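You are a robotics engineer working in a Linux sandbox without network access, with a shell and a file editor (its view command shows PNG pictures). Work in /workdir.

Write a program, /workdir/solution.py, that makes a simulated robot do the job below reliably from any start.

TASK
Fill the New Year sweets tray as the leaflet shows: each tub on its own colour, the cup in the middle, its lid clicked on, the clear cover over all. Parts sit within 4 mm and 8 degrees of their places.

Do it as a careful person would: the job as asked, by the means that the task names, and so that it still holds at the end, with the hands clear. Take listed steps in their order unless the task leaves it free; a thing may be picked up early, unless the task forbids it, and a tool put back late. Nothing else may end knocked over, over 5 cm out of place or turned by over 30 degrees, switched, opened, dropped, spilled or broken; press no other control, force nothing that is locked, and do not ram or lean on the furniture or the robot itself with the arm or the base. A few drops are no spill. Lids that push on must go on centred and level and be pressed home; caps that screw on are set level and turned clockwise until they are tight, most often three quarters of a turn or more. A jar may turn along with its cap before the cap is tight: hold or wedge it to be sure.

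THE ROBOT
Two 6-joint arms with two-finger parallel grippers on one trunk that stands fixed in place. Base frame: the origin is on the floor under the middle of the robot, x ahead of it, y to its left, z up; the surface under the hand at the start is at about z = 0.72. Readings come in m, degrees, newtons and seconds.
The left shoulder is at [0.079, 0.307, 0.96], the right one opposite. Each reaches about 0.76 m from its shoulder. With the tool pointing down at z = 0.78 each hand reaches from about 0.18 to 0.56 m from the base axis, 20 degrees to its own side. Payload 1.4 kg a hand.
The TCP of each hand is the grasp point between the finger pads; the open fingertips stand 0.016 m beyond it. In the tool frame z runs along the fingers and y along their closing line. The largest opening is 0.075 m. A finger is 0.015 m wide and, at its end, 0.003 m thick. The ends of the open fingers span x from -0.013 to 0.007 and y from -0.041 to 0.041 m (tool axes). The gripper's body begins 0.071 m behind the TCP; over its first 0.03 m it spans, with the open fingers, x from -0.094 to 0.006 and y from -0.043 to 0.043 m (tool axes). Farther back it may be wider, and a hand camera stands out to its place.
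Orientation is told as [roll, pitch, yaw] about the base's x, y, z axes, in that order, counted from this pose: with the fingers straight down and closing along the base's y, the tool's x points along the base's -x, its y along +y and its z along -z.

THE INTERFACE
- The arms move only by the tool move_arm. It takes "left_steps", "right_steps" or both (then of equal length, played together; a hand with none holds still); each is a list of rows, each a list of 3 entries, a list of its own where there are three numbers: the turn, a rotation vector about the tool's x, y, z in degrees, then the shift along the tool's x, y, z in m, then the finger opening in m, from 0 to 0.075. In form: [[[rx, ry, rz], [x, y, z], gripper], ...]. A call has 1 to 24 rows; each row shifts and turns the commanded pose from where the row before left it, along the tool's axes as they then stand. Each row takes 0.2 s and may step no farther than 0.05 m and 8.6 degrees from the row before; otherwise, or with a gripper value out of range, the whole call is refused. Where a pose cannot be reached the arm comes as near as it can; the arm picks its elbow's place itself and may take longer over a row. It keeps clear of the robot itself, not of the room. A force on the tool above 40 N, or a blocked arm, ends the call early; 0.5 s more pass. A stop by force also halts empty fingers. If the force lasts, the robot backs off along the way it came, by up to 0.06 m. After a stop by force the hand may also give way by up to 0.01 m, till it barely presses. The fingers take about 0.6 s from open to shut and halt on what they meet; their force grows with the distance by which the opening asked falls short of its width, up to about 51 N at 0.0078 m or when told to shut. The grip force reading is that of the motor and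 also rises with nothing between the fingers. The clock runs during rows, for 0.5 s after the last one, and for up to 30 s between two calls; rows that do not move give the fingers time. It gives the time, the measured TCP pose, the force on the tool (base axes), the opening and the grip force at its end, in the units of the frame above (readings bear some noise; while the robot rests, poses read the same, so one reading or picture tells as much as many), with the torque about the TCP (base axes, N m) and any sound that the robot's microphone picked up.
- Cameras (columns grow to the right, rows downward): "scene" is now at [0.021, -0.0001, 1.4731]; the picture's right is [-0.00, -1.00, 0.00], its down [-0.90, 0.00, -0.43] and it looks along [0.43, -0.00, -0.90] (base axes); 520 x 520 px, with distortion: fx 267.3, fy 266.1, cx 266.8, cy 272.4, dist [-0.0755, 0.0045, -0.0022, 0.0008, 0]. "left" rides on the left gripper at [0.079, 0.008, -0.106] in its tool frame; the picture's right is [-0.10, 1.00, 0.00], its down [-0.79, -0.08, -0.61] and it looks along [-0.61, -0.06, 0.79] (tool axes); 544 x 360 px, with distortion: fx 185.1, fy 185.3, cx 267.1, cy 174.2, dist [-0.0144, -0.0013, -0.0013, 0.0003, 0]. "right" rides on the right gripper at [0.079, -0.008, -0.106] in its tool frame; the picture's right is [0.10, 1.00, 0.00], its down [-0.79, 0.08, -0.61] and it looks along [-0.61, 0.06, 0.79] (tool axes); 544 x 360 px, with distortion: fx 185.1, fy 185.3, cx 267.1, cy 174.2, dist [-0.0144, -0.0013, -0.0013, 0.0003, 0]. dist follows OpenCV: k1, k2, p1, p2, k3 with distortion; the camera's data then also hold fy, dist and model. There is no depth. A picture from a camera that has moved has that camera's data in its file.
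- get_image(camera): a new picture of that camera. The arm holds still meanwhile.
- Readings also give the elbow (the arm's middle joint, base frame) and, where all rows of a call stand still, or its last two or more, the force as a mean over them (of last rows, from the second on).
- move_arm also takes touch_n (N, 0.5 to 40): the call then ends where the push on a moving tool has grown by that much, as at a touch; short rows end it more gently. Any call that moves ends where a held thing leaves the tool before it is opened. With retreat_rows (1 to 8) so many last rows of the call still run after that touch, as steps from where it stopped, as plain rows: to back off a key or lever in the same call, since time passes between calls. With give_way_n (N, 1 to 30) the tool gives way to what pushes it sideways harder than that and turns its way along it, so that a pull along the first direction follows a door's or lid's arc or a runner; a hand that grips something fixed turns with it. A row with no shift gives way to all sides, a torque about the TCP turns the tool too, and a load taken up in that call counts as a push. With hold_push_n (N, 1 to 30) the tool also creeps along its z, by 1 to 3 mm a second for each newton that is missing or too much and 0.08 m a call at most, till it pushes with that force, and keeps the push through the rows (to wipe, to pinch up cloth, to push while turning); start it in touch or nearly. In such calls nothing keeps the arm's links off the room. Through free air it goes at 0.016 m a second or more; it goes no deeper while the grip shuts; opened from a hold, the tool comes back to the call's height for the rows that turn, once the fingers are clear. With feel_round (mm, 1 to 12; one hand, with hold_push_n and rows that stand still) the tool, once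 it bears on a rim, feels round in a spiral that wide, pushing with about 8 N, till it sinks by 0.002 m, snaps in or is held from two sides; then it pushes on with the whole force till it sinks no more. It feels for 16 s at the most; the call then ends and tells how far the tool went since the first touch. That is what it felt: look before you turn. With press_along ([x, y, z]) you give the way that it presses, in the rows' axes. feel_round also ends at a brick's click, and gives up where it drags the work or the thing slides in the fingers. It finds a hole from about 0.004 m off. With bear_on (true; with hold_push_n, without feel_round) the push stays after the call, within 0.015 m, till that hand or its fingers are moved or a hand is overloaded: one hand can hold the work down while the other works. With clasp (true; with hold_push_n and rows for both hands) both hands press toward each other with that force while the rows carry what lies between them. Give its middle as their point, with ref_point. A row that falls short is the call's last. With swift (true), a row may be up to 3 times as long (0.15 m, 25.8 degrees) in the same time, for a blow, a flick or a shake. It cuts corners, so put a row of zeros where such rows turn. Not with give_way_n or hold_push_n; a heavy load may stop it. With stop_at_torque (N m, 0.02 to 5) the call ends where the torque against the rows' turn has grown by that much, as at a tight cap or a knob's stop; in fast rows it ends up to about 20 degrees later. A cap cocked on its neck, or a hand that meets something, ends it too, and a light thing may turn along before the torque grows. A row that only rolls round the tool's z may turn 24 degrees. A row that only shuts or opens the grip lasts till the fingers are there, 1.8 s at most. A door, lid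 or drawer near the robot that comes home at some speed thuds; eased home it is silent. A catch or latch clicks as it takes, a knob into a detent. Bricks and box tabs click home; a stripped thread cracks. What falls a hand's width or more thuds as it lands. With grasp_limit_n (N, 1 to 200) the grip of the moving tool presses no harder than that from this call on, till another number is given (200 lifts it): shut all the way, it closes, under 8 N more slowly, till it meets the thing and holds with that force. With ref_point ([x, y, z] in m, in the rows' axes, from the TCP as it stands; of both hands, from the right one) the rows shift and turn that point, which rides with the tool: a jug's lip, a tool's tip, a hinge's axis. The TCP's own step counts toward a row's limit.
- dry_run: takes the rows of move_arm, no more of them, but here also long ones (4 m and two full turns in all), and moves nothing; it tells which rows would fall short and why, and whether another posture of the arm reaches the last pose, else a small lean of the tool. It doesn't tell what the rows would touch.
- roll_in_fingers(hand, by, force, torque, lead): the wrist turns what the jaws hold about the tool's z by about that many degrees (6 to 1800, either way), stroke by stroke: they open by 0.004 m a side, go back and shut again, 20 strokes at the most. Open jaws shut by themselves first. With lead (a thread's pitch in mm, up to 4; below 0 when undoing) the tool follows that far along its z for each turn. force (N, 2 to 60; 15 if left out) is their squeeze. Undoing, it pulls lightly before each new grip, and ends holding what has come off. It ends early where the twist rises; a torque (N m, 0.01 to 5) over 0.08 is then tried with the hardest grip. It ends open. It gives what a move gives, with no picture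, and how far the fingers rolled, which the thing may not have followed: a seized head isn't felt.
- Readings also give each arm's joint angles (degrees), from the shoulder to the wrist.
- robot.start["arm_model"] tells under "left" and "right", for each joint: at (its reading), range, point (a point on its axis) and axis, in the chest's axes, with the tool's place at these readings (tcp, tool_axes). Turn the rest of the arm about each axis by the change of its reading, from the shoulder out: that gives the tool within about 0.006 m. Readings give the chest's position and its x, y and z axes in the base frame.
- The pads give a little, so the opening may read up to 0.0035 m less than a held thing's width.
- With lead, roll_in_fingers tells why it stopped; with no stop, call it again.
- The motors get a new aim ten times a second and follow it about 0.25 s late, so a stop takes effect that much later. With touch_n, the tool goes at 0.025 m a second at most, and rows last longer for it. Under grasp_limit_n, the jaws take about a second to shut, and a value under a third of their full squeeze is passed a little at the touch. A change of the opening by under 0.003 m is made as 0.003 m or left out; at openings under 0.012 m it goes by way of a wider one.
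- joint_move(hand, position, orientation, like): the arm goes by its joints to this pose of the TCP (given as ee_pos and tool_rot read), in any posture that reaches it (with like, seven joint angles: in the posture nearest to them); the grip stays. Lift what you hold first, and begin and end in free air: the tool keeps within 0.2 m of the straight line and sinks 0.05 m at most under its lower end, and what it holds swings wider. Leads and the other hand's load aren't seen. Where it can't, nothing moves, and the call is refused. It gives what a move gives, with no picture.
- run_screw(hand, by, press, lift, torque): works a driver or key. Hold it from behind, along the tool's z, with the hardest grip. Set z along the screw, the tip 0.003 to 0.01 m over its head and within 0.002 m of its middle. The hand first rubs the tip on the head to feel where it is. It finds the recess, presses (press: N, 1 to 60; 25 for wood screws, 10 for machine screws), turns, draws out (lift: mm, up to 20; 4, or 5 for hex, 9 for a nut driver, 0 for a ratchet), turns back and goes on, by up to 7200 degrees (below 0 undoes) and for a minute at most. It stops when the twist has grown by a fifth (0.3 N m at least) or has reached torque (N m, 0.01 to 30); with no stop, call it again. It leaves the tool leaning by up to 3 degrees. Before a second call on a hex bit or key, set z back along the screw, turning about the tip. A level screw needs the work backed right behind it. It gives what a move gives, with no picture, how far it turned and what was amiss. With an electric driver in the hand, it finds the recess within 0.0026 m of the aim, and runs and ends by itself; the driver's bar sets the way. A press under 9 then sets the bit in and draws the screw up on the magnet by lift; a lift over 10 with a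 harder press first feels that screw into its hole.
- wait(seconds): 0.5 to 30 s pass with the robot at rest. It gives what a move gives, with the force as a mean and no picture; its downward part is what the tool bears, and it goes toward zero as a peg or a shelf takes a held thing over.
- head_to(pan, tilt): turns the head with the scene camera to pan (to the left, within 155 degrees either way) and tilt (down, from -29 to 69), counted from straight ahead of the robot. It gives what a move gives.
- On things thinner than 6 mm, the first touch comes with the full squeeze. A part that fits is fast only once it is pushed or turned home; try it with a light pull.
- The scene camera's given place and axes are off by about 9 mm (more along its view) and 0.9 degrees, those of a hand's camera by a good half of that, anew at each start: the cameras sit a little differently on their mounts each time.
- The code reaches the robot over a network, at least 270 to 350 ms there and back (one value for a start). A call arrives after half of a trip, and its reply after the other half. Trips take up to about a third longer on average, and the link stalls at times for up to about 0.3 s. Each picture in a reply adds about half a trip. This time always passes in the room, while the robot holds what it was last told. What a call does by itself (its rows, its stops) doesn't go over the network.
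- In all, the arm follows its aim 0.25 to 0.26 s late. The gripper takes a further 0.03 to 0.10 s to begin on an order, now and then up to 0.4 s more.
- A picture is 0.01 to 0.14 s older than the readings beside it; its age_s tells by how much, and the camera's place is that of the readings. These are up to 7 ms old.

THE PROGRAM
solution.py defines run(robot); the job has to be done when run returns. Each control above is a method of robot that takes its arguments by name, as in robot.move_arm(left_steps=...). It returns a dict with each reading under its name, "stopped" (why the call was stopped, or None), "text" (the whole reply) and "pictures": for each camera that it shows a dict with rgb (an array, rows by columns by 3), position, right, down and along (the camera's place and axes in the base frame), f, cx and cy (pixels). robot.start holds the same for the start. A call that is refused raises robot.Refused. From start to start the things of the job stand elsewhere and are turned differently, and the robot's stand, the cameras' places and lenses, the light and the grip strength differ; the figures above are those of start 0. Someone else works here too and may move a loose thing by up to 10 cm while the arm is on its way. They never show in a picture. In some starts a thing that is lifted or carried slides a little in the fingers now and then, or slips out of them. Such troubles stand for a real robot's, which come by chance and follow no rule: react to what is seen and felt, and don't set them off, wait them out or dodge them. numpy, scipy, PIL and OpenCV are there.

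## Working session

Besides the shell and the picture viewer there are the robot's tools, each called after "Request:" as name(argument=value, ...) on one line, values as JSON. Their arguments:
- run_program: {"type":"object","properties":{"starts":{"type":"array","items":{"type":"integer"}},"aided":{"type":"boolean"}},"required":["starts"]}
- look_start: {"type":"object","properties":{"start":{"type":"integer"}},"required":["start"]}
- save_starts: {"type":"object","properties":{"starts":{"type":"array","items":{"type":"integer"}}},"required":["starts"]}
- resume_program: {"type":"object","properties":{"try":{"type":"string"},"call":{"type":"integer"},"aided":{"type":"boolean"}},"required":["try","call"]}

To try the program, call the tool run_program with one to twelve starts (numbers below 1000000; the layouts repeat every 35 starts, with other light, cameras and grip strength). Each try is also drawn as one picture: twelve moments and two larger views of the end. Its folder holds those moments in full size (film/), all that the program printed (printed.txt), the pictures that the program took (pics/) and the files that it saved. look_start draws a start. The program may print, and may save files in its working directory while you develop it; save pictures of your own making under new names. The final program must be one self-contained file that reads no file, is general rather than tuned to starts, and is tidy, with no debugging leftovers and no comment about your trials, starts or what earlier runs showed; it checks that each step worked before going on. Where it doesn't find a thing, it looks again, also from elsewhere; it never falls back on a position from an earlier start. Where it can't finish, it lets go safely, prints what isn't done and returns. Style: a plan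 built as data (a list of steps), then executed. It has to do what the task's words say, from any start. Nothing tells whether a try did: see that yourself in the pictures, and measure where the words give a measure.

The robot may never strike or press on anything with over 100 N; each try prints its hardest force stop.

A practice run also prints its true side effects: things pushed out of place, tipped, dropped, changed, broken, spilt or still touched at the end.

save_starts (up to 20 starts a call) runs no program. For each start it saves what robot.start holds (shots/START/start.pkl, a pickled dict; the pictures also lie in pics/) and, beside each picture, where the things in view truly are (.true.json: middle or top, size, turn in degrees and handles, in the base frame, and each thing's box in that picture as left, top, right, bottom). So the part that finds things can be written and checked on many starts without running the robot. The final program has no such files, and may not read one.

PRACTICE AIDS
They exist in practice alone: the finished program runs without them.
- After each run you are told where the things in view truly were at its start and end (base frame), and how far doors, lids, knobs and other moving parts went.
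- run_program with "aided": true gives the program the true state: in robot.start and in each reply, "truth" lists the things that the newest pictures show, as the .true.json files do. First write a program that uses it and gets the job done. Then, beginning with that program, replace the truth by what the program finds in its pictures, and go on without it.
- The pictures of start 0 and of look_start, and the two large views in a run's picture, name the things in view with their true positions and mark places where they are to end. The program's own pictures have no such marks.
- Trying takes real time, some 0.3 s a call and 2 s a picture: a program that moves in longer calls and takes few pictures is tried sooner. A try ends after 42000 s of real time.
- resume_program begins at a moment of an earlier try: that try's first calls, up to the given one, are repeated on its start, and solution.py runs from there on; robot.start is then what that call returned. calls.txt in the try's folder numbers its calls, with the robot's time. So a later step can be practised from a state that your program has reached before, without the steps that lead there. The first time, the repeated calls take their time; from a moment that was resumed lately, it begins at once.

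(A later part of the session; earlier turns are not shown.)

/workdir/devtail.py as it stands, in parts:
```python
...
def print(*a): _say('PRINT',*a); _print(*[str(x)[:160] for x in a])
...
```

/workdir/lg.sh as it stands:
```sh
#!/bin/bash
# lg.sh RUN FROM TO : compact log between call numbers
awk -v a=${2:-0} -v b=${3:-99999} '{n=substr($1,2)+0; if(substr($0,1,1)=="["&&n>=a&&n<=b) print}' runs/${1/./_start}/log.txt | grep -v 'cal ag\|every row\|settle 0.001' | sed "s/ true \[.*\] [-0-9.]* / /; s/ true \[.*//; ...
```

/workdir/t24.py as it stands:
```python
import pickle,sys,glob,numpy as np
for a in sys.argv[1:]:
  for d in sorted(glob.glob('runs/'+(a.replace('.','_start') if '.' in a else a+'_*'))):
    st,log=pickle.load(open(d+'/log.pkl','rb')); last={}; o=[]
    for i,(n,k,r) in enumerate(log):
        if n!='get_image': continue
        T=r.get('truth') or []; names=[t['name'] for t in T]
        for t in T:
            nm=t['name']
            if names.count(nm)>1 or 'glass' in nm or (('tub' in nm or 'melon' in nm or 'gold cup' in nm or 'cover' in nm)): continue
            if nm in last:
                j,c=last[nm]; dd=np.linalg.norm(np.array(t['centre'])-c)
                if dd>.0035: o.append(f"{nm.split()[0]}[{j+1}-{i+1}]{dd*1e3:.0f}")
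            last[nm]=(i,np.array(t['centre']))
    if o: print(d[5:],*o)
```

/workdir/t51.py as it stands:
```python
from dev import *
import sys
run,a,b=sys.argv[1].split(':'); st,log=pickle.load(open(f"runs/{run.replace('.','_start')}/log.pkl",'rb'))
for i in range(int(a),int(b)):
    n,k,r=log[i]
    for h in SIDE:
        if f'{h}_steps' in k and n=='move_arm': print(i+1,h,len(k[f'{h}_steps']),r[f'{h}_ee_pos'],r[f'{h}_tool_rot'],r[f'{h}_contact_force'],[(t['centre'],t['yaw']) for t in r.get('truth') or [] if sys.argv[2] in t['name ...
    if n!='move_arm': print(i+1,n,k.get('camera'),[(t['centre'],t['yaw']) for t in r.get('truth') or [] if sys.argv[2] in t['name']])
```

Request:
run_program(starts=[39,40,41,42,43,44,57,58,65,66,67,68], aided=true)

```text
start 39: the program ran to its end; ended at 860 s after 606 calls; force stops 0; side effects: none; picture: runs/024_start39/film.png
truly, at the start (base frame, m): lacquer sweets tray middle [0.46, 0.13, 0.729], turned -90.0 degrees; candied kumquat tub middle [0.317, -0.261, 0.737], turned 165.0 degrees; coconut ribbon tub middle [0.237, 0.106, 0.737], turned 130.0 degrees; pumpkin seed tub middle [0.239, -0.022, 0.737], turned 52.0 degrees; candied ginger tub middle [0.563, -0.166, 0.737], turned -29.0 degrees; candied tamarind tub middle [0.514, -0.055, 0.737], turned 106.0 degrees; lotus seed tub middle [0.47, -0.163, 0.737], turned 179.0 degrees; melon seed cup middle [0.382, -0.082, 0.743], turned 44.0 degrees; clear tray cover middle [0.406, 0.365, 0.759], turned -82.0 degrees; gold cup lid middle [0.545, 0.248, 0.725], turned 180.0 degrees; small coffee glass middle [0.387, -0.36, 0.759], turned -90.0 degrees; small coffee glass middle [0.475, -0.365, 0.759], turned -90.0 degrees; coffee serving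 board middle [0.415, -0.57, 0.729], turned -90.0 degrees; blue phin cup middle [0.44, -0.28, 0.75], turned -90.0 degrees; red phin cup middle [0.535, -0.465, 0.75], turned -90.0 degrees; small coffee glass middle [0.563, -0.37, 0.759], turned -90.0 degrees
truly, at the end (base frame, m): lacquer sweets tray middle [0.461, 0.13, 0.729], turned -90.0 degrees; candied kumquat tub middle [0.462, 0.07, 0.744], turned -90.0 degrees; coconut ribbon tub middle [0.513, 0.1, 0.744], turned -29.0 degrees; pumpkin seed tub middle [0.513, 0.16, 0.744], turned 30.0 degrees; candied ginger tub middle [0.461, 0.19, 0.744], turned 90.0 degrees; candied tamarind tub middle [0.408, 0.159, 0.744], turned 151.0 degrees; lotus seed tub middle [0.409, 0.1, 0.744], turned -149.0 degrees; melon seed cup middle [0.462, 0.13, 0.75], turned -67.0 degrees; clear tray cover middle [0.461, 0.129, 0.766], turned 113.0 degrees; gold cup lid middle [0.462, 0.13, 0.773], turned -171.0 degrees; small coffee glass middle [0.387, -0.36, 0.759], turned -90.0 degrees; coffee serving board middle [0.415, -0.57, 0.729], turned -90.0 degrees; small coffee glass middle [0.475, -0.365, 0.759], turned -90.0 degrees; blue phin cup middle [0.44, -0.28, 0.75], turned -90.0 degrees; red phin cup middle [0.535, -0.465, 0.75], turned -90.0 degrees; mailer leaflet middle [0.517, 0.705, 0.853], turned 90.0 degrees

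start 40: the program ran to its end; ended at 768 s after 524 calls; force stops 0; side effects: none; picture: runs/024_start40/film.png
truly, at the start (base frame, m): lacquer sweets tray middle [0.51, -0.07, 0.729], turned -90.0 degrees; candied kumquat tub middle [0.304, -0.301, 0.737], turned 125.0 degrees; coconut ribbon tub middle [0.422, -0.235, 0.737], turned -157.0 degrees; pumpkin seed tub middle [0.517, -0.245, 0.737], turned -16.0 degrees; candied ginger tub middle [0.605, -0.376, 0.737], turned 178.0 degrees; candied tamarind tub middle [0.619, -0.236, 0.737], turned 8.0 degrees; lotus seed tub middle [0.5, -0.369, 0.737], turned 154.0 degrees; melon seed cup middle [0.315, -0.117, 0.743], turned 154.0 degrees; clear tray cover middle [0.467, 0.15, 0.759], turned -93.0 degrees; gold cup lid middle [0.595, 0.048, 0.725], turned 180.0 degrees; blue phin cup middle [0.49, -0.48, 0.75], turned -90.0 degrees; small coffee glass middle [0.437, -0.56, 0.759], turned -90.0 degrees; gold phin lid middle [0.595, -0.48, 0.737], turned -90.0 degrees; small coffee glass middle [0.525, -0.565, 0.759], turned -90.0 degrees
truly, at the end (base frame, m): lacquer sweets tray middle [0.51, -0.071, 0.729], turned -90.0 degrees; candied kumquat tub middle [0.511, -0.131, 0.744], turned -90.0 degrees; coconut ribbon tub middle [0.562, -0.101, 0.744], turned -30.0 degrees; pumpkin seed tub middle [0.561, -0.041, 0.744], turned 30.0 degrees; candied ginger tub middle [0.509, -0.01, 0.744], turned 90.0 degrees; candied tamarind tub middle [0.458, -0.041, 0.744], turned 150.0 degrees; lotus seed tub middle [0.458, -0.101, 0.744], turned -150.0 degrees; melon seed cup middle [0.51, -0.07, 0.75], turned -66.0 degrees; clear tray cover middle [0.51, -0.072, 0.766], turned 179.0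 degrees; gold cup lid middle [0.51, -0.07, 0.773], turned 152.0 degrees; brass clamp frame middle [0.233, 0.72, 0.732], turned -90.0 degrees; small coffee glass middle [0.437, -0.56, 0.759], turned -90.0 degrees; frame rest middle [0.233, 0.72, 0.725], turned -90.0 degrees; blue phin cup middle [0.49, -0.48, 0.75], turned -90.0 degrees; small coffee glass middle [0.525, -0.565, 0.759], turned -90.0 degrees; mailer leaflet middle [0.567, 0.505, 0.853], turned 90.0 degrees

start 41: the program ran to its end; ended at 875 s after 565 calls; force stops 0; side effects: none; picture: runs/024_start41/film.png
truly, at the start (base frame, m): lacquer sweets tray middle [0.46, -0.02, 0.729], turned -90.0 degrees; candied kumquat tub middle [0.443, -0.324, 0.737], turned 83.0 degrees; coconut ribbon tub middle [0.253, 0.112, 0.737], turned 59.0 degrees; pumpkin seed tub middle [0.307, -0.189, 0.737], turned 114.0 degrees; candied ginger tub middle [0.535, -0.319, 0.737], turned -172.0 degrees; candied tamarind tub middle [0.569, -0.194, 0.737], turned -7.0 degrees; lotus seed tub middle [0.463, -0.207, 0.737], turned 142.0 degrees; melon seed cup middle [0.292, -0.004, 0.743], turned 58.0 degrees; clear tray cover middle [0.46, 0.22, 0.759], turned -90.0 degrees; gold cup lid middle [0.545, 0.098, 0.725], turned 180.0 degrees; lantern leaflet middle [0.686, 0.12, 0.853], turned 90.0 degrees; blue phin cup middle [0.44, -0.43, 0.75], turned -90.0 degrees; small coffee glass middle [0.387, -0.51, 0.759], turned -90.0 degrees
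truly, at the end (base frame, m): lacquer sweets tray middle [0.46, -0.02, 0.729], turned -90.0 degrees; candied kumquat tub middle [0.461, -0.081, 0.744], turned -90.0 degrees; coconut ribbon tub middle [0.512, -0.051, 0.744], turned -31.0 degrees; pumpkin seed tub middle [0.511, 0.009, 0.744], turned 30.0 degrees; candied ginger tub middle [0.461, 0.039, 0.744], turned 90.0 degrees; candied tamarind tub middle [0.408, 0.01, 0.744], turned 150.0 degrees; lotus seed tub middle [0.408, -0.05, 0.744], turned -150.0 degrees; melon seed cup middle [0.459, -0.02, 0.75], turned -39.0 degrees; clear tray cover middle [0.46, -0.021, 0.766], turned 142.0 degrees; gold cup lid middle [0.459, -0.02, 0.773], turned 155.0 degrees; small coffee glass middle [0.387, -0.51, 0.759], turned -90.0 degrees; blue phin cup middle [0.44, -0.43, 0.75], turned -90.0 degrees; small coffee glass middle [0.475, -0.515, 0.759], turned -90.0 degrees; brass clamp frame middle [0.183, 0.77, 0.732], turned -90.0 degrees; mailer leaflet middle [0.517, 0.555, 0.853], turned 90.0 degrees; coffee serving board middle [0.415, -0.72, 0.729], turned -90.0 degrees

start 42: the program ran to its end; ended at 796 s after 545 calls; force stops 0; side effects: none; picture: runs/024_start42/film.png
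truly, at the start (base frame, m): lacquer sweets tray middle [0.46, 0.03, 0.729], turned -90.0 degrees; candied kumquat tub middle [0.39, -0.251, 0.737], turned 4.0 degrees; coconut ribbon tub middle [0.282, -0.073, 0.737], turned -17.0 degrees; pumpkin seed tub middle [0.562, -0.247, 0.737], turned 168.0 degrees; candied ginger tub middle [0.221, -0.221, 0.737], turned -161.0 degrees; candied tamarind tub middle [0.491, -0.129, 0.737], turned 176.0 degrees; lotus seed tub middle [0.478, -0.273, 0.737], turned -173.0 degrees; melon seed cup middle [0.316, 0.054, 0.743], turned -74.0 degrees; clear tray cover middle [0.461, 0.278, 0.759], turned -91.0 degrees; gold cup lid middle [0.545, 0.148, 0.725], turned 180.0 degrees; blue phin cup middle [0.44, -0.38, 0.75], turned -90.0 degrees; small coffee glass middle [0.387, -0.46, 0.759], turned -90.0 degrees; gold phin lid middle [0.545, -0.38, 0.737], turned -90.0 degrees; small coffee glass middle [0.475, -0.465, 0.759], turned -90.0 degrees; lantern leaflet middle [0.686, 0.17, 0.853], turned 90.0 degrees; sweets tray leaflet middle [0.716, -0.25, 0.853], turned -90.0 degrees
truly, at the end (base frame, m): lacquer sweets tray middle [0.46, 0.03, 0.729], turned -90.0 degrees; candied kumquat tub middle [0.461, -0.03, 0.744], turned -89.0 degrees; coconut ribbon tub middle [0.513, 0.0, 0.744], turned -30.0 degrees; pumpkin seed tub middle [0.512, 0.059, 0.744], turned 30.0 degrees; candied ginger tub middle [0.461, 0.089, 0.744], turned 90.0 degrees; candied tamarind tub middle [0.409, 0.06, 0.744], turned 150.0 degrees; lotus seed tub middle [0.408, -0.001, 0.744], turned -149.0 degrees; melon seed cup middle [0.462, 0.03, 0.75], turned -156.0 degrees; clear tray cover middle [0.459, 0.029, 0.766], turned 82.0 degrees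; gold cup lid middle [0.462, 0.03, 0.773], turned 165.0 degrees; small coffee glass middle [0.387, -0.46, 0.759], turned -90.0 degrees; blue phin cup middle [0.44, -0.38, 0.75], turned -90.0 degrees; small coffee glass middle [0.475, -0.465, 0.759], turned -90.0 degrees; coffee serving board middle [0.415, -0.67, 0.729], turned -90.0 degrees; mailer leaflet middle [0.517, 0.605, 0.853], turned 90.0 degrees; red phin cup middle [0.535, -0.565, 0.75], turned -90.0 degrees

start 43: the program ran to its end; ended at 980 s after 688 calls; force stops 0; side effects: none; picture: runs/024_start43/film.png
truly, at the start (base frame, m): lacquer sweets tray middle [0.56, -0.07, 0.729], turned -90.0 degrees; candied kumquat tub middle [0.445, -0.373, 0.737], turned 35.0 degrees; coconut ribbon tub middle [0.512, -0.25, 0.737], turned -173.0 degrees; pumpkin seed tub middle [0.36, -0.259, 0.737], turned 16.0 degrees; candied ginger tub middle [0.582, -0.367, 0.737], turned -178.0 degrees; candied tamarind tub middle [0.408, -0.134, 0.737], turned 4.0 degrees; lotus seed tub middle [0.595, -0.248, 0.737], turned -179.0 degrees; melon seed cup middle [0.402, 0.032, 0.743], turned 35.0 degrees; clear tray cover middle [0.56, 0.17, 0.759], turned -90.0 degrees; gold cup lid middle [0.645, 0.048, 0.725], turned 180.0 degrees; small coffee glass middle [0.487, -0.56, 0.759], turned -90.0 degrees; mailer leaflet middle [0.617, 0.505, 0.853], turned 90.0 degrees; brass clamp frame middle [0.283, 0.72, 0.732], turned -90.0 degrees; blue phin cup middle [0.54, -0.48, 0.75], turned -90.0 degrees; frame rest middle [0.283, 0.72, 0.725], turned -90.0 degrees; small coffee glass middle [0.575, -0.565, 0.759], turned -90.0 degrees
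truly, at the end (base frame, m): lacquer sweets tray middle [0.561, -0.07, 0.729], turned -90.0 degrees; candied kumquat tub middle [0.561, -0.131, 0.744], turned -90.0 degrees; coconut ribbon tub middle [0.613, -0.101, 0.744], turned -30.0 degrees; pumpkin seed tub middle [0.612, -0.041, 0.744], turned 30.0 degrees; candied ginger tub middle [0.56, -0.01, 0.744], turned 90.0 degrees; candied tamarind tub middle [0.509, -0.04, 0.744], turned 150.0 degrees; lotus seed tub middle [0.508, -0.1, 0.744], turned -150.0 degrees; melon seed cup middle [0.559, -0.071, 0.75], turned 110.0 degrees; clear tray cover middle [0.562, -0.07, 0.766], turned 135.0 degrees; gold cup lid middle [0.559, -0.071, 0.773], turned 162.0 degrees; brass clamp frame middle [0.283, 0.72, 0.732], turned -90.0 degrees; frame rest middle [0.283, 0.72, 0.725], turned -90.0 degrees; small coffee glass middle [0.487, -0.56, 0.759], turned -90.0 degrees; blue phin cup middle [0.54, -0.48, 0.75], turned -90.0 degrees; small coffee glass middle [0.575, -0.565, 0.759], turned -90.0 degrees
place brown tub: the brown tub does not go down into its place

start 44: the program ran to its end; ended at 848 s after 595 calls; force stops 0; side effects: none; picture: runs/024_start44/film.png
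truly, at the start (base frame, m): lacquer sweets tray middle [0.51, -0.07, 0.729], turned -90.0 degrees; candied kumquat tub middle [0.334, -0.385, 0.737], turned 56.0 degrees; coconut ribbon tub middle [0.485, -0.243, 0.737], turned -6.0 degrees; pumpkin seed tub middle [0.321, -0.161, 0.737], turned -177.0 degrees; candied ginger tub middle [0.612, -0.372, 0.737], turned -172.0 degrees; candied tamarind tub middle [0.619, -0.237, 0.737], turned -9.0 degrees; lotus seed tub middle [0.453, -0.374, 0.737], turned 180.0 degrees; melon seed cup middle [0.365, 0.026, 0.743], turned -76.0 degrees; clear tray cover middle [0.501, 0.172, 0.759], turned -90.0 degrees; gold cup lid middle [0.595, 0.048, 0.725], turned 180.0 degrees; blue phin cup middle [0.49, -0.48, 0.75], turned -90.0 degrees; small coffee glass middle [0.437, -0.56, 0.759], turned -90.0 degrees; small coffee glass middle [0.525, -0.565, 0.759], turned -90.0 degrees; gold phin lid middle [0.595, -0.48, 0.737], turned -90.0 degrees
truly, at the end (base frame, m): lacquer sweets tray middle [0.51, -0.07, 0.729], turned -90.0 degrees; candied kumquat tub middle [0.51, -0.13, 0.744], turned -91.0 degrees; coconut ribbon tub middle [0.561, -0.1, 0.744], turned -30.0 degrees; pumpkin seed tub middle [0.561, -0.04, 0.744], turned 30.0 degrees; candied ginger tub middle [0.51, -0.01, 0.744], turned 91.0 degrees; candied tamarind tub middle [0.458, -0.04, 0.744], turned 150.0 degrees; lotus seed tub middle [0.459, -0.101, 0.744], turned -150.0 degrees; melon seed cup middle [0.512, -0.07, 0.75], turned -72.0 degrees; clear tray cover middle [0.51, -0.071, 0.766], turned 175.0 degrees; gold cup lid middle [0.512, -0.07, 0.773], turned 155.0 degrees; brass clamp frame middle [0.233, 0.72, 0.732], turned -90.0 degrees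; frame rest middle [0.233, 0.72, 0.725], turned -90.0 degrees; small coffee glass middle [0.437, -0.56, 0.759], turned -90.0 degrees; blue phin cup middle [0.49, -0.48, 0.75], turned -90.0 degrees; small coffee glass middle [0.525, -0.565, 0.759], turned -90.0 degrees; mailer leaflet middle [0.566, 0.505, 0.853], turned 90.0 degrees

start 57: the program ran to its end; ended at 1058 s after 700 calls; force stops 0; side effects: none; picture: runs/024_start57/film.png
truly, at the start (base frame, m): lacquer sweets tray middle [0.51, 0.08, 0.729], turned -90.0 degrees; candied kumquat tub middle [0.316, 0.059, 0.737], turned 105.0 degrees; coconut ribbon tub middle [0.341, -0.091, 0.737], turned -85.0 degrees; pumpkin seed tub middle [0.337, -0.246, 0.737], turned -89.0 degrees; candied ginger tub middle [0.606, -0.214, 0.737], turned -179.0 degrees; candied tamarind tub middle [0.613, -0.107, 0.737], turned 11.0 degrees; lotus seed tub middle [0.502, -0.073, 0.737], turned -75.0 degrees; melon seed cup middle [0.313, 0.158, 0.743], turned 94.0 degrees; clear tray cover middle [0.44, 0.329, 0.759], turned -91.0 degrees; gold cup lid middle [0.593, 0.223, 0.725], turned -176.0 degrees; small coffee glass middle [0.437, -0.41, 0.759], turned -90.0 degrees; small coffee glass middle [0.525, -0.415, 0.759], turned -90.0 degrees; blue phin cup middle [0.49, -0.33, 0.75], turned -90.0 degrees; coffee serving board middle [0.465, -0.62, 0.729], turned -90.0 degrees; red phin cup middle [0.585, -0.515, 0.75], turned -90.0 degrees; small coffee glass middle [0.613, -0.42, 0.759], turned -90.0 degrees
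truly, at the end (base frame, m): lacquer sweets tray middle [0.51, 0.08, 0.729], turned -90.0 degrees; candied kumquat tub middle [0.511, 0.019, 0.744], turned -89.0 degrees; coconut ribbon tub middle [0.563, 0.05, 0.744], turned -30.0 degrees; pumpkin seed tub middle [0.563, 0.11, 0.744], turned 30.0 degrees; candied ginger tub middle [0.511, 0.14, 0.744], turned 90.0 degrees; candied tamarind tub middle [0.458, 0.109, 0.744], turned 150.0 degrees; lotus seed tub middle [0.458, 0.05, 0.744], turned -150.0 degrees; melon seed cup middle [0.511, 0.079, 0.75], turned 7.0 degrees; clear tray cover middle [0.511, 0.078, 0.766], turned 161.0 degrees; gold cup lid middle [0.511, 0.079, 0.773], turned 168.0 degrees; small coffee glass middle [0.437, -0.41, 0.759], turned -90.0 degrees; coffee serving board middle [0.465, -0.62, 0.729], turned -90.0 degrees; blue phin cup middle [0.49, -0.33, 0.75], turned -90.0 degrees; small coffee glass middle [0.525, -0.415, 0.759], turned -90.0 degrees; red phin cup middle [0.585, -0.515, 0.75], turned -90.0 degrees

start 58: the program ran to its end; ended at 818 s after 552 calls; force stops 0; side effects: none; picture: runs/024_start58/film.png
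truly, at the start (base frame, m): lacquer sweets tray middle [0.51, -0.07, 0.729], turned -90.0 degrees; candied kumquat tub middle [0.304, -0.365, 0.737], turned -149.0 degrees; coconut ribbon tub middle [0.475, -0.238, 0.737], turned 179.0 degrees; pumpkin seed tub middle [0.314, -0.247, 0.737], turned -135.0 degrees; candied ginger tub middle [0.619, -0.373, 0.737], turned -180.0 degrees; candied tamarind tub middle [0.558, -0.236, 0.737], turned 13.0 degrees; lotus seed tub middle [0.451, -0.36, 0.737], turned 157.0 degrees; melon seed cup middle [0.275, -0.045, 0.743], turned -160.0 degrees; clear tray cover middle [0.51, 0.17, 0.759], turned -90.0 degrees; gold cup lid middle [0.595, 0.048, 0.725], turned 180.0 degrees; blue phin cup middle [0.49, -0.48, 0.75], turned -90.0 degrees; small coffee glass middle [0.437, -0.56, 0.759], turned -90.0 degrees; small coffee glass middle [0.525, -0.565, 0.759], turned -90.0 degrees; gold phin lid middle [0.595, -0.48, 0.737], turned -90.0 degrees
truly, at the end (base frame, m): lacquer sweets tray middle [0.51, -0.07, 0.729], turned -90.0 degrees; candied kumquat tub middle [0.51, -0.129, 0.744], turned -90.0 degrees; coconut ribbon tub middle [0.561, -0.099, 0.744], turned -30.0 degrees; pumpkin seed tub middle [0.562, -0.039, 0.744], turned 29.0 degrees; candied ginger tub middle [0.51, -0.01, 0.744], turned 90.0 degrees; candied tamarind tub middle [0.458, -0.039, 0.744], turned 150.0 degrees; lotus seed tub middle [0.458, -0.099, 0.744], turned -150.0 degrees; melon seed cup middle [0.51, -0.07, 0.75], turned 98.0 degrees; clear tray cover middle [0.51, -0.072, 0.766], turned -180.0 degrees; gold cup lid middle [0.51, -0.07, 0.773], turned -141.0 degrees; brass clamp frame middle [0.233, 0.72, 0.732], turned -90.0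 degrees; frame rest middle [0.233, 0.72, 0.725], turned -90.0 degrees; small coffee glass middle [0.437, -0.56, 0.759], turned -90.0 degrees; blue phin cup middle [0.49, -0.48, 0.75], turned -90.0 degrees; small coffee glass middle [0.525, -0.565, 0.759], turned -90.0 degrees; mailer leaflet middle [0.567, 0.505, 0.853], turned 90.0 degrees
place lid: the lid does not sit right

start 65: the program ran to its end; ended at 902 s after 581 calls; force stops 0; side effects: none; picture: runs/024_start65/film.png
truly, at the start (base frame, m): lacquer sweets tray middle [0.474, 0.017, 0.729], turned -90.0 degrees; candied kumquat tub middle [0.229, -0.277, 0.737], turned 28.0 degrees; coconut ribbon tub middle [0.427, -0.28, 0.737], turned -81.0 degrees; pumpkin seed tub middle [0.248, 0.096, 0.737], turned -108.0 degrees; candied ginger tub middle [0.521, -0.279, 0.737], turned -4.0 degrees; candied tamarind tub middle [0.538, -0.151, 0.737], turned 54.0 degrees; lotus seed tub middle [0.308, -0.102, 0.737], turned -90.0 degrees; melon seed cup middle [0.385, 0.148, 0.743], turned -90.0 degrees; clear tray cover middle [0.46, 0.27, 0.759], turned -90.0 degrees; gold cup lid middle [0.545, 0.148, 0.725], turned 180.0 degrees; blue phin cup middle [0.44, -0.38, 0.75], turned -90.0 degrees; small coffee glass middle [0.387, -0.46, 0.759], turned -90.0 degrees; lantern leaflet middle [0.686, 0.17, 0.853], turned 90.0 degrees; small coffee glass middle [0.475, -0.465, 0.759], turned -90.0 degrees; gold phin lid middle [0.545, -0.38, 0.737], turned -90.0 degrees
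truly, at the end (base frame, m): lacquer sweets tray middle [0.474, 0.017, 0.729], turned -90.0 degrees; candied kumquat tub middle [0.474, -0.043, 0.744], turned -90.0 degrees; coconut ribbon tub middle [0.525, -0.013, 0.744], turned -30.0 degrees; pumpkin seed tub middle [0.525, 0.047, 0.744], turned 30.0 degrees; candied ginger tub middle [0.474, 0.077, 0.744], turned 90.0 degrees; candied tamarind tub middle [0.422, 0.047, 0.744], turned 150.0 degrees; lotus seed tub middle [0.421, -0.013, 0.744], turned -150.0 degrees; melon seed cup middle [0.474, 0.017, 0.75], turned -153.0 degrees; clear tray cover middle [0.475, 0.015, 0.766], turned 90.0 degrees; gold cup lid middle [0.474, 0.017, 0.773], turned 165.0 degrees; small coffee glass middle [0.387, -0.46, 0.759], turned -90.0 degrees; blue phin cup middle [0.44, -0.38, 0.75], turned -90.0 degrees; small coffee glass middle [0.475, -0.465, 0.759], turned -90.0 degrees; coffee serving board middle [0.415, -0.67, 0.729], turned -90.0 degrees; mailer leaflet middle [0.517, 0.605, 0.853], turned 90.0 degrees; red phin cup middle [0.535, -0.565, 0.75], turned -90.0 degrees
place green tub: the green tub is not where it was seen

start 66: the program ran to its end; ended at 1004 s after 631 calls; force stops 0; side effects: none; picture: runs/024_start66/film.png
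truly, at the start (base frame, m): lacquer sweets tray middle [0.46, 0.08, 0.729], turned -90.0 degrees; candied kumquat tub middle [0.269, -0.173, 0.737], turned 179.0 degrees; coconut ribbon tub middle [0.393, -0.128, 0.737], turned 3.0 degrees; pumpkin seed tub middle [0.277, -0.057, 0.737], turned 102.0 degrees; candied ginger tub middle [0.466, -0.152, 0.737], turned 178.0 degrees; candied tamarind tub middle [0.558, -0.146, 0.737], turned 6.0 degrees; lotus seed tub middle [0.433, -0.242, 0.737], turned -86.0 degrees; melon seed cup middle [0.254, 0.06, 0.743], turned 48.0 degrees; clear tray cover middle [0.46, 0.32, 0.759], turned -90.0 degrees; gold cup lid middle [0.545, 0.198, 0.725], turned 180.0 degrees; blue phin cup middle [0.44, -0.33, 0.75], turned -90.0 degrees; small coffee glass middle [0.387, -0.41, 0.759], turned -90.0 degrees; gold phin lid middle [0.545, -0.33, 0.737], turned -90.0 degrees; small coffee glass middle [0.475, -0.415, 0.759], turned -90.0 degrees; lantern leaflet middle [0.686, 0.22, 0.853], turned 90.0 degrees; small coffee glass middle [0.563, -0.42, 0.759], turned -90.0 degrees
truly, at the end (base frame, m): lacquer sweets tray middle [0.461, 0.08, 0.729], turned -90.0 degrees; candied kumquat tub middle [0.461, 0.021, 0.744], turned -90.0 degrees; coconut ribbon tub middle [0.513, 0.05, 0.744], turned -30.0 degrees; pumpkin seed tub middle [0.512, 0.109, 0.744], turned 30.0 degrees; candied ginger tub middle [0.461, 0.14, 0.744], turned 90.0 degrees; candied tamarind tub middle [0.409, 0.111, 0.744], turned 149.0 degrees; lotus seed tub middle [0.409, 0.051, 0.744], turned -150.0 degrees; melon seed cup middle [0.46, 0.08, 0.75], turned -102.0 degrees; clear tray cover middle [0.461, 0.08, 0.766], turned 95.0 degrees; gold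 cup lid middle [0.46, 0.08, 0.773], turned -167.0 degrees; small coffee glass middle [0.387, -0.41, 0.759], turned -90.0 degrees; coffee serving board middle [0.415, -0.62, 0.729], turned -90.0 degrees; small coffee glass middle [0.475, -0.415, 0.759], turned -90.0 degrees; blue phin cup middle [0.44, -0.33, 0.75], turned -90.0 degrees; red phin cup middle [0.535, -0.515, 0.75], turned -90.0 degrees; mailer leaflet middle [0.517, 0.655, 0.853], turned 90.0 degrees
place pink tub: stopped in row 1 (right hand): the held thing left the tool; the commanded pose is now the measured one
place orange tub: the orange tub is not where it was seen

start 67: the program ran to its end; ended at 905 s after 621 calls; force stops 0; side effects: none; picture: runs/024_start67/film.png
truly, at the start (base frame, m): lacquer sweets tray middle [0.46, 0.08, 0.729], turned -90.0 degrees; candied kumquat tub middle [0.308, -0.092, 0.737], turned 108.0 degrees; coconut ribbon tub middle [0.278, 0.011, 0.737], turned -171.0 degrees; pumpkin seed tub middle [0.305, -0.233, 0.737], turned 144.0 degrees; candied ginger tub middle [0.556, -0.227, 0.737], turned -20.0 degrees; candied tamarind tub middle [0.485, -0.083, 0.737], turned 112.0 degrees; lotus seed tub middle [0.457, -0.216, 0.737], turned 173.0 degrees; melon seed cup middle [0.232, 0.197, 0.743], turned 169.0 degrees; clear tray cover middle [0.465, 0.328, 0.759], turned -91.0 degrees; gold cup lid middle [0.545, 0.198, 0.725], turned 180.0 degrees; small coffee glass middle [0.387, -0.41, 0.759], turned -90.0 degrees; small coffee glass middle [0.475, -0.415, 0.759], turned -90.0 degrees; blue phin cup middle [0.44, -0.33, 0.75], turned -90.0 degrees; coffee serving board middle [0.415, -0.62, 0.729], turned -90.0 degrees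; lantern leaflet middle [0.686, 0.22, 0.853], turned 90.0 degrees; red phin cup middle [0.535, -0.515, 0.75], turned -90.0 degrees
truly, at the end (base frame, m): lacquer sweets tray middle [0.46, 0.08, 0.729], turned -90.0 degrees; candied kumquat tub middle [0.46, 0.02, 0.744], turned -90.0 degrees; coconut ribbon tub middle [0.513, 0.05, 0.744], turned -30.0 degrees; pumpkin seed tub middle [0.511, 0.109, 0.744], turned 30.0 degrees; candied ginger tub middle [0.46, 0.14, 0.744], turned 90.0 degrees; candied tamarind tub middle [0.408, 0.111, 0.744], turned 149.0 degrees; lotus seed tub middle [0.408, 0.05, 0.744], turned -150.0 degrees; melon seed cup middle [0.461, 0.08, 0.75], turned 25.0 degrees; clear tray cover middle [0.46, 0.078, 0.766], turned 102.0 degrees; gold cup lid middle [0.461, 0.08, 0.773], turned -165.0 degrees; small coffee glass middle [0.387, -0.41, 0.759], turned -90.0 degrees; coffee serving board middle [0.415, -0.62, 0.729], turned -90.0 degrees; small coffee glass middle [0.475, -0.415, 0.759], turned -90.0 degrees; blue phin cup middle [0.44, -0.33, 0.75], turned -90.0 degrees; red phin cup middle [0.535, -0.515, 0.75], turned -90.0 degrees; mailer leaflet middle [0.517, 0.655, 0.853], turned 90.0 degrees
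place green tub: the green tub does not sit right

start 68: the program ran to its end; ended at 792 s after 542 calls; force stops 0; side effects: none; picture: runs/024_start68/film.png
truly, at the start (base frame, m): lacquer sweets tray middle [0.51, 0.13, 0.729], turned -90.0 degrees; candied kumquat tub middle [0.366, -0.121, 0.737], turned -35.0 degrees; coconut ribbon tub middle [0.341, -0.007, 0.737], turned 55.0 degrees; pumpkin seed tub middle [0.5, -0.039, 0.737], turned -7.0 degrees; candied ginger tub middle [0.607, -0.185, 0.737], turned 14.0 degrees; candied tamarind tub middle [0.603, -0.077, 0.737], turned 10.0 degrees; lotus seed tub middle [0.505, -0.168, 0.737], turned 153.0 degrees; melon seed cup middle [0.35, 0.205, 0.743], turned 89.0 degrees; clear tray cover middle [0.428, 0.361, 0.759], turned 179.0 degrees; gold cup lid middle [0.577, 0.337, 0.725], turned 88.0 degrees; blue phin cup middle [0.49, -0.28, 0.75], turned -90.0 degrees; small coffee glass middle [0.437, -0.36, 0.759], turned -90.0 degrees; lantern leaflet middle [0.736, 0.27, 0.853], turned 90.0 degrees; small coffee glass middle [0.525, -0.365, 0.759], turned -90.0 degrees; gold phin lid middle [0.595, -0.28, 0.737], turned -90.0 degrees
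truly, at the end (base frame, m): lacquer sweets tray middle [0.51, 0.13, 0.729], turned -90.0 degrees; candied kumquat tub middle [0.51, 0.07, 0.744], turned -90.0 degrees; coconut ribbon tub middle [0.563, 0.101, 0.744], turned -30.0 degrees; pumpkin seed tub middle [0.562, 0.161, 0.744], turned 31.0 degrees; candied ginger tub middle [0.511, 0.19, 0.744], turned 90.0 degrees; candied tamarind tub middle [0.459, 0.161, 0.744], turned 150.0 degrees; lotus seed tub middle [0.458, 0.1, 0.744], turned -150.0 degrees; melon seed cup middle [0.511, 0.13, 0.75], turned 4.0 degrees; clear tray cover middle [0.511, 0.128, 0.766], turned 14.0 degrees; gold cup lid middle [0.511, 0.13, 0.773], turned 77.0 degrees; small coffee glass middle [0.437, -0.36, 0.759], turned -90.0 degrees; coffee serving board middle [0.465, -0.57, 0.729], turned -90.0 degrees; small coffee glass middle [0.525, -0.365, 0.759], turned -90.0 degrees; blue phin cup middle [0.49, -0.28, 0.75], turned -90.0 degrees
```

```bash
cd /workdir; python t24.py 024 | cut -c1-200; for s in 43 58 65 66 67; do echo "--- $s"; W=150 ./lg.sh 024.$s | grep -B8 -A5 PRINT | grep -v discover; done
```

```text
024_start44 bamboo[410-464]42
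024_start58 bamboo[318-511]42
--- 43
[311]    !! {'right OOR': "row 1 (row 1: the arm can't take that pose from this posture; short by 0.001 m and 3.0 degrees)"}
[311]    settle 0.002 2 [-3.8,-2.0,-6.9,2.1,-1.1,-0.1]
[312]    !! {'right OOR': "row 1 (row 1: the arm can't take that pose from this posture; short by 0.007 m and 1.0 degrees)"}
[313]    !! {'right OOR': "row 1 (row 1: the arm can't take that pose from this posture; short by 0.006 m and 1.0 degrees)"}
[314]    !! {'right OOR': "row 1 (row 1: the arm can't take that pose from this posture; short by 0.007 m and 1.0 degrees)"}
[315]    !! {'right OOR': "row 1 (row 1: the arm can't take that pose from this posture; short by 0.006 m and 1.0 degrees)"}
[316]    !! {'right OOR': "row 1 (row 1: the arm can't take that pose from this posture; short by 0.006 m and 1.0 degrees)"}
[316]    sink [-3.6,-3.0,34.4,1.4,-1.0,-0.1] [-0.6,0.8,-1.0]
[316] PRINT place brown tub: the brown tub does not go down into its place
[333]    sink [0.1,0.6,1.8,0.0,-0.1,0.1] [-0.7,-1.0,8.1]
[342] == survey t None cpu 61 seated 4 missing []
[342] plan brown tub seat right lean 15 cant 0 tilt 0 cost 2.3 
[346]  measure brown tub True 0.99 err [-4.2,0.1,-0.4] yaw -0.7 tilt 0.2/0 
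[346]  measure cup True 0.66 err [-3.8,-1.3,0.5] yaw 0.0 tilt 0.3/0 
--- 58
[393] plan lid seat left lean 25 cant -0 tilt 0 cost 22.9 
[404]    sink [-1.5,0.6,0.5,0.1,0.4,-0.1] [-1.0,-0.3,1.4]
[405]    shut 0.0558 9.8
[412]  grip 0.9 err [1.9,5.7,2.4] yaw 0.0 tilt 1.0/1 slid [0.2,-0.9,-0.3,1.3,0.1,0.0]
[412]  tray 0.92 err [2.7,5.0,1.6] yaw 1.3 tilt 0.2/0
[423]    sink [1.8,-2.1,4.1,-0.5,-0.7,-0.1] [0.5,-1.6,2.9]
[428]  tray 0.91 err [3.8,6.1,1.5] yaw 1.3 tilt 0.1/0
[428]  measure lid True 1.0 err [4.3,6.3,0.9] yaw 0.0 tilt 8.0/10 off [1.5,-4.5,2.8,7.9,-0.2,0.0]
[428] PRINT place lid: the lid does not sit right
[432] == survey t None cpu 66 seated 7 missing []
[437]  look_for lid [515.3,-68.9]
[437]  tray 0.9 err [2.6,6.9,0.8] yaw 1.5 tilt 0.3/0
[437]  measure lid True 0.93 err [2.2,7.2,1.2] yaw 0.0 tilt 9.1/10 off [0.5,-4.1,3.7,8.8,0.2,-0.2]
[438] plan lid seat right lean 15 cant 6 tilt 0 cost 1.0 
--- 65
[74] == survey t None cpu 30 seated 0 missing []
[74] plan green tub seat right lean -15 cant -7 tilt 12 cost 17.5 
[78]  measure green tub False 0.09 err [-73.8,-57.5,-0.1] yaw -3.6 tilt 0.1/0 
[78] PRINT place green tub: the green tub is not where it was seen
[85] == survey t None cpu 39 seated 0 missing []
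[85] plan green tub lift aside left lean 0 cant 0 tilt 0 cost 18.4 
[89]  measure green tub True 0.99 err [-10.5,0.2,-1.4] yaw -0.6 tilt 0.2/0 
[89]  measure cup True 0.96 err [-11.4,-0.2,-0.7] yaw 0.0 tilt 0.0/0 
--- 66
[141] plan pink tub seat right lean 25 cant -7 tilt 0 cost 11.6 
[147]  measure pink tub True 1.0 err [-6.0,1.0,-3.0] yaw 0.2 tilt 0.0/0 
[147]  measure orange tub True 0.99 err [-5.6,0.2,-2.4] yaw 0.6 tilt 0.2/0 
[147]  measure yellow tub True 0.99 err [-5.0,2.2,-3.5] yaw 0.3 tilt 0.2/0 
[149] plan pink tub seat right lean 25 cant -7 tilt 0 cost 10.1 
[157]    sink [-1.7,-0.4,-0.1,-0.3,0.3,-0.0] [-2.9,-1.1,0.6]
[158]    shut 0.0532 9.5
[160]    !! {'stopped': 'stopped in row 1 (right hand): the held thing left the tool; the commanded pose is now the measured one'}
[160] PRINT place pink tub: stopped in row 1 (right hand): the held thing left the tool; the commanded pose is now the measured one
[169] == survey t None cpu 48 seated 1 missing []
[169] plan pink tub lift aside right lean 0 cant 0 tilt 0 cost 12.9 
[174]  measure pink tub True 1.0 err [-6.7,0.3,-1.9] yaw 1.1 tilt 0.1/0 
[174]  measure orange tub True 1.0 err [-6.0,-1.0,-0.5] yaw 0.7 tilt 0.4/0 
--
[231]  tray 0.97 err [-1.9,3.3,3.0] yaw 0.1 tilt 0.3/0
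[241]    sink [0.2,1.6,1.0,0.1,0.0,0.1] [-6.3,3.8,1.0]
[246]  tray 0.97 err [-2.0,2.2,3.1] yaw -0.0 tilt 0.4/0
[246]  measure pink tub True 0.94 err [-1.5,3.2,2.2] yaw -0.3 tilt 0.1/0 off [-0.2,1.2,0.3,0.0,-0.2,-0.2]
[252] == survey t None cpu 55 seated 2 missing []
[252] plan orange tub seat left lean 15 cant -0 tilt 0 cost 4.0 
[257]  measure orange tub False 0.12 err [-58.0,55.0,-0.5] yaw -0.3 tilt 0.4/0 
[257] PRINT place orange tub: the orange tub is not where it was seen
[263] == survey t None cpu 79 seated 2 missing []
[263] plan orange tub seat right lean 15 cant 0 tilt 0 cost 3.2 
[268]  measure orange tub True 0.98 err [-8.7,-0.6,-2.1] yaw 0.2 tilt 0.5/0 
[268]  measure white tub True 0.96 err [-8.1,0.7,-3.4] yaw 1.5 tilt 0.5/0 
--- 67
[125]    shut 0.0517 12.1
[131]  grip 0.78 err [-1.7,-2.5,1.2] yaw -0.1 tilt 1.2/1 slid [0.3,0.6,1.1,-0.7,-0.2,0.0]
[131]  tray 0.82 err [-1.1,-3.2,1.2] yaw -0.1 tilt 0.1/0
[139]    sink [5.3,-0.8,11.3,-0.3,-1.1,0.2] [-0.9,0.9,4.2]
[144]  tray 0.83 err [-1.7,-4.6,1.8] yaw -0.4 tilt 0.1/0
[144]  measure green tub False 0.43 err [-7.9,-2.2,-7.5] yaw -0.1 tilt 0.1/20 off [1.2,1.3,-0.6,-0.1,0.0,0.3]
[144]  measure green tub True 0.93 err [-2.0,-4.0,0.9] yaw -0.8 tilt 19.7/20 off [11.1,-3.4,8.9,-0.9,-19.6,-0.5]
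[144] PRINT place green tub: the green tub does not sit right
[150] == survey t None cpu 42 seated 0 missing []
[155]  look_for green tub [522.1,107.6]
[155]  tray 0.96 err [-1.4,-4.2,1.2] yaw -0.4 tilt 0.4/0
[155]  measure green tub True 0.85 err [-1.7,-3.5,0.4] yaw -0.2 tilt 20.0/20 off [11.3,-3.4,9.3,-0.4,-20.2,0.0]
[155] plan green tub seat left lean 30 cant 20 tilt 8 cost 11.2 
```

```bash
cd /workdir && grep -n "plan brown" runs/024_start43/log.txt | cut -c1-200; W=150 ./lg.sh 024.43 300 311; python t51.py 024.43:304:317 tamarind | cut -c1-150; python - <<'E'
import pickle
st,log=pickle.load(open('/workdir/runs/024_start43/log.pkl','rb'))
for i in range(304,317): print(i+1,log[i][2].get('right_joint angles'))
E
echo; grep -n "plan green" runs/024_start67/log.txt | cut -c1-200;  python t51.py 024.67:128:143 pumpkin | cut -c1-150; python t51.py 024.58:408:426 'cup lid' | cut -c1-150
```

```text
92:[287] plan brown tub seat right lean 10 cant -0 tilt 0 cost 6.3 pick [405.0, -133.3, 756.6] q [24.0, 40.0, 104.0, 40.0, 9.0, 110.0]
94:[292] plan brown tub seat right lean 10 cant -0 tilt 0 cost 5.4 pick [401.6, -131.6, 757.7] q [24.0, 39.0, 104.0, 40.0, 9.0, 111.0]
111:[342] plan brown tub seat right lean 15 cant 0 tilt 0 cost 2.3 pick [359.7, -105.3, 758.2] q [33.0, 33.0, 116.0, 19.0, -9.0, -36.0]
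114:[347] plan brown tub seat right lean 15 cant 0 tilt 0 cost 0.4 pick [357.4, -102.8, 757.8] q [34.0, 33.0, 116.0, 19.0, -9.0, -36.0]
[301]    sink [-1.9,0.3,0.0,0.0,0.2,0.1] [-3.2,-1.6,1.2]
[302]    shut 0.0519 11.1
[309]  grip 0.87 err [-3.1,-1.7,2.2] yaw -0.5 tilt 5.6/5 slid [-0.3,-2.7,-8.8,-6.0,0.4,0.1]
[309]  tray 0.9 err [-3.2,-1.7,1.1] yaw 0.0 tilt 0.5/0
[310]    !! {'right OOR': "row 1 (row 1: the arm can't take that pose from this posture; short by 0.005 m and 3.0 degrees)"}
[311]    !! {'right OOR': "row 1 (row 1: the arm can't take that pose from this posture; short by 0.001 m and 3.0 degrees)"}
[311]    settle 0.002 2 [-3.8,-2.0,-6.9,2.1,-1.1,-0.1]
305 dry_run None [([0.406, -0.134, 0.762], 3.0)]
306 right 24 [0.5008, -0.0433, 0.8264] [-1.9, -11.4, 51.3] [-4.4, -3.3, -1.8] [([0.504, -0.046, 0.796], 138.0)]
307 right 2 [0.5087, -0.0371, 0.8174] [-2.0, -11.3, 62.7] [-4.8, -2.9, -0.5] [([0.511, -0.04, 0.787], 150.0)]
308 right 1 [0.5053, -0.0366, 0.8097] [-1.6, -10.4, 62.8] [-6.4, -4.2, -0.9] [([0.507, -0.04, 0.779], 150.0)]
309 get_image right [([0.507, -0.04, 0.779], 150.0)]
310 right 1 [0.507, -0.0327, 0.8194] [-1.6, -8.3, 63.3] [-4.6, -2.9, -1.2] [([0.501, -0.042, 0.781], 150.0)]
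311 right 1 [0.503, -0.0354, 0.8125] [-0.8, -7.1, 63.1] [-1.9, -1.4, -0.6] [([0.503, -0.041, 0.782], 150.0)]
312 right 1 [0.5028, -0.0359, 0.8105] [-0.9, -6.7, 63.1] [-3.6, -3.6, 0.2] [([0.502, -0.042, 0.78], 150.0)]
313 right 1 [0.5031, -0.036, 0.8087] [-0.9, -6.7, 63.1] [0.6, 0.1, -1.2] [([0.502, -0.042, 0.778], 150.0)]
314 right 1 [0.5016, -0.0373, 0.8039] [-0.6, -6.2, 63.1] [-3.5, -1.9, -1.1] [([0.501, -0.043, 0.773], 150.0)]
315 right 1 [0.5026, -0.036, 0.8072] [-0.8, -6.4, 63.1] [-3.0, -1.7, 1.8] [([0.502, -0.042, 0.777], 150.0)]
316 right 1 [0.5032, -0.0364, 0.8076] [-1.0, -6.4, 63.1] [-0.6, 0.8, -1.0] [([0.502, -0.043, 0.777], 150.0)]
317 wait None [([0.502, -0.043, 0.777], 150.0)]
305 None
306 [31.2, 61.4, 0.0, 46.0, 61.3, 87.9, -19.7]
307 [31.5, 65.5, 0.0, 40.0, 63.8, 85.9, -30.5]
308 [31.8, 66.2, 0.0, 40.4, 63.6, 86.0, -30.5]
309 None
310 [32.4, 74.8, 0.0, 21.2, 76.1, 87.2, -30.5]
311 [32.4, 75.5, 0.0, 21.3, 76.6, 87.1, -30.5]
312 [32.5, 76.6, 0.0, 19.7, 77.5, 87.4, -30.5]
313 [32.4, 76.7, 0.0, 19.8, 77.3, 87.3, -30.5]
314 [32.4, 76.6, 0.0, 21.2, 76.6, 87.3, -30.5]
315 [32.4, 78.3, 0.0, 16.9, 78.9, 87.4, -30.5]
316 [32.4, 78.3, 0.0, 16.8, 78.9, 87.6, -30.5]
317 [32.5, 78.3, 0.0, 16.8, 78.9, 87.6, -30.5]

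30:[72] plan green tub lift aside right lean 10 cant 0 tilt 0 cost 14.7 pick [299.1, -241.3, 758.1] q [16.0, 19.0, 140.0, 13.0, -6.0, -39.0]
32:[78] plan green tub lift aside right lean 10 cant 0 tilt 0 cost 13.2 pick [294.9, -237.8, 756.0] q [17.0, 19.0, 141.0, 12.0, -6.0, -36.0]
38:[107] plan green tub seat left lean 35 cant -0 tilt 0 cost 8.6 pick [387.1, -152.6, 755.9] q [-52.0, 57.0, 76.0, 13.0, 10.0, 14.0]
41:[113] plan green tub seat left lean 35 cant -0 tilt 0 cost 6.1 pick [384.7, -155.1, 762.1] q [-53.0, 56.0, 76.0, 13.0, 10.0, 14.0]
56:[155] plan green tub seat left lean 30 cant 20 tilt 8 cost 11.2 pick [507.9, 107.5, 772.2] q [-26.0, 40.0, 107.0, -3.0, 3.0, 39.0]
59:[164] plan green tub seat left lean 25 cant 20 tilt 4 cost 9.1 pick [508.1, 106.4, 772.3] q [-27.0, 42.0, 102.0, 4.0, -1.0, 39.0]
129 left 15 [0.5118, 0.11, 0.8004] [1.7, -36.1, -63.3] [-5.5, 2.2, 0.9] [([0.513, 0.109, 0.779], 30.0)]
130 left 1 [0.5133, 0.1128, 0.797] [1.7, -36.0, -63.1] [-4.1, 1.1, 0.7] [([0.513, 0.11, 0.776], 30.0)]
131 get_image left [([0.513, 0.11, 0.775], 30.0)]
132 left 1 [0.5111, 0.114, 0.7885] [1.1, -35.0, -62.6] [-2.0, 0.2, 0.8] [([0.511, 0.112, 0.767], 31.0)]
133 left 1 [0.5128, 0.1135, 0.7855] [1.1, -35.0, -62.6] [-1.3, -0.6, -0.1] [([0.513, 0.111, 0.764], 31.0)]
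134 left 1 [0.5133, 0.1119, 0.7815] [1.2, -35.0, -62.8] [0.9, 0.2, -0.3] [([0.514, 0.111, 0.76], 31.0)]
135 left 1 [0.515, 0.1133, 0.7784] [1.4, -35.0, -62.8] [-0.3, 0.2, -1.0] [([0.515, 0.111, 0.757], 31.0)]
136 left 1 [0.5169, 0.1116, 0.7778] [2.4, -35.2, -63.7] [-0.7, -0.6, 0.4] [([0.518, 0.111, 0.756], 30.0)]
137 left 1 [0.5178, 0.1114, 0.7775] [2.3, -35.4, -63.6] [2.6, -0.6, 1.7] [([0.518, 0.11, 0.756], 30.0)]
138 left 1 [0.5178, 0.1115, 0.7765] [2.5, -35.5, -63.7] [-3.5, 0.9, 4.0] [([0.519, 0.11, 0.756], 30.0)]
139 left 1 [0.5188, 0.1117, 0.7765] [2.4, -35.7, -63.3] [-0.9, 0.9, 4.2] [([0.52, 0.11, 0.756], 31.0)]
140 left 2 [0.5186, 0.1119, 0.7767] [2.4, -35.7, -63.3] [1.4, -0.3, 0.1] [([0.519, 0.109, 0.752], 30.0)]
141 left 2 [0.5104, 0.1146, 0.7981] [0.3, -34.0, -62.1] [-0.3, -0.4, -2.4] [([0.519, 0.109, 0.752], 30.0)]
142 left 1 [0.5191, 0.1117, 0.8169] [2.4, -35.6, -63.3] [4.1, -2.0, -0.8] [([0.519, 0.109, 0.752], 30.0)]
143 left 2 [0.5187, 0.1113, 0.8164] [2.4, -35.5, -63.3] [0.9, 0.3, -0.3] [([0.519, 0.109, 0.752], 30.0)]
409 left 2 [0.5955, 0.0476, 0.8124] [1.7, -26.6, -33.3] [2.2, -0.6, -0.5] [([0.597, 0.048, 0.792], -180.0)]
410 left 13 [0.5102, -0.0695, 0.828] [1.7, -26.2, -45.8] [-7.5, 6.7, -0.5] [([0.512, -0.069, 0.809], 168.0)]
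411 left 1 [0.5068, -0.0748, 0.8241] [2.0, -26.2, -46.5] [-5.2, 5.2, -0.7] [([0.509, -0.073, 0.804], 167.0)]
412 get_image left [([0.508, -0.071, 0.797], 167.0)]
413 left 1 [0.507, -0.0759, 0.8184] [1.5, -24.7, -46.3] [-6.8, 5.8, 0.2] [([0.509, -0.073, 0.799], 167.0)]
414 left 1 [0.5067, -0.0745, 0.81] [1.5, -24.3, -46.2] [2.2, -1.7, -0.1] [([0.508, -0.072, 0.789], 167.0)]
415 left 1 [0.5078, -0.0756, 0.8058] [1.0, -24.8, -45.8] [7.5, -6.0, -0.1] [([0.508, -0.074, 0.784], 167.0)]
416 left 1 [0.5075, -0.0753, 0.8029] [0.9, -24.7, -45.8] [0.0, -0.5, 0.1] [([0.508, -0.074, 0.783], 167.0)]
417 left 1 [0.5078, -0.0757, 0.8024] [1.1, -24.9, -46.0] [-0.2, 1.4, -0.3] [([0.509, -0.074, 0.782], 167.0)]
418 left 1 [0.5096, -0.0768, 0.8016] [1.1, -25.4, -46.0] [-0.2, 0.1, 1.0] [([0.51, -0.076, 0.781], 167.0)]
419 left 1 [0.5097, -0.0768, 0.7977] [1.2, -25.7, -46.0] [-1.1, 0.1, 2.3] [([0.511, -0.076, 0.778], 168.0)]
420 left 1 [0.5096, -0.0769, 0.7972] [1.1, -25.1, -45.9] [-6.3, 5.5, 1.6] [([0.511, -0.075, 0.778], 168.0)]
421 left 1 [0.5102, -0.0771, 0.7981] [1.2, -25.6, -46.0] [5.8, -5.3, 2.5] [([0.511, -0.076, 0.778], 168.0)]
422 left 1 [0.5102, -0.0768, 0.7973] [1.3, -25.7, -46.0] [4.3, -5.4, 2.8] [([0.511, -0.076, 0.778], 168.0)]
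423 left 1 [0.5101, -0.0773, 0.7965] [1.4, -25.7, -46.2] [0.5, -1.6, 2.9] [([0.511, -0.076, 0.778], 169.0)]
424 left 2 [0.509, -0.0761, 0.7903] [1.6, -25.0, -46.0] [0.1, 0.1, 0.5] [([0.511, -0.076, 0.775], 169.0)]
425 left 1 [0.5033, -0.0697, 0.7956] [1.3, -22.9, -45.8] [3.6, -3.2, -1.8] [([0.511, -0.076, 0.775], 169.0)]
426 left 1 [0.5102, -0.0778, 0.8191] [1.7, -25.4, -46.1] [-7.6, 5.2, -0.1] [([0.511, -0.076, 0.775], 169.0)]
```

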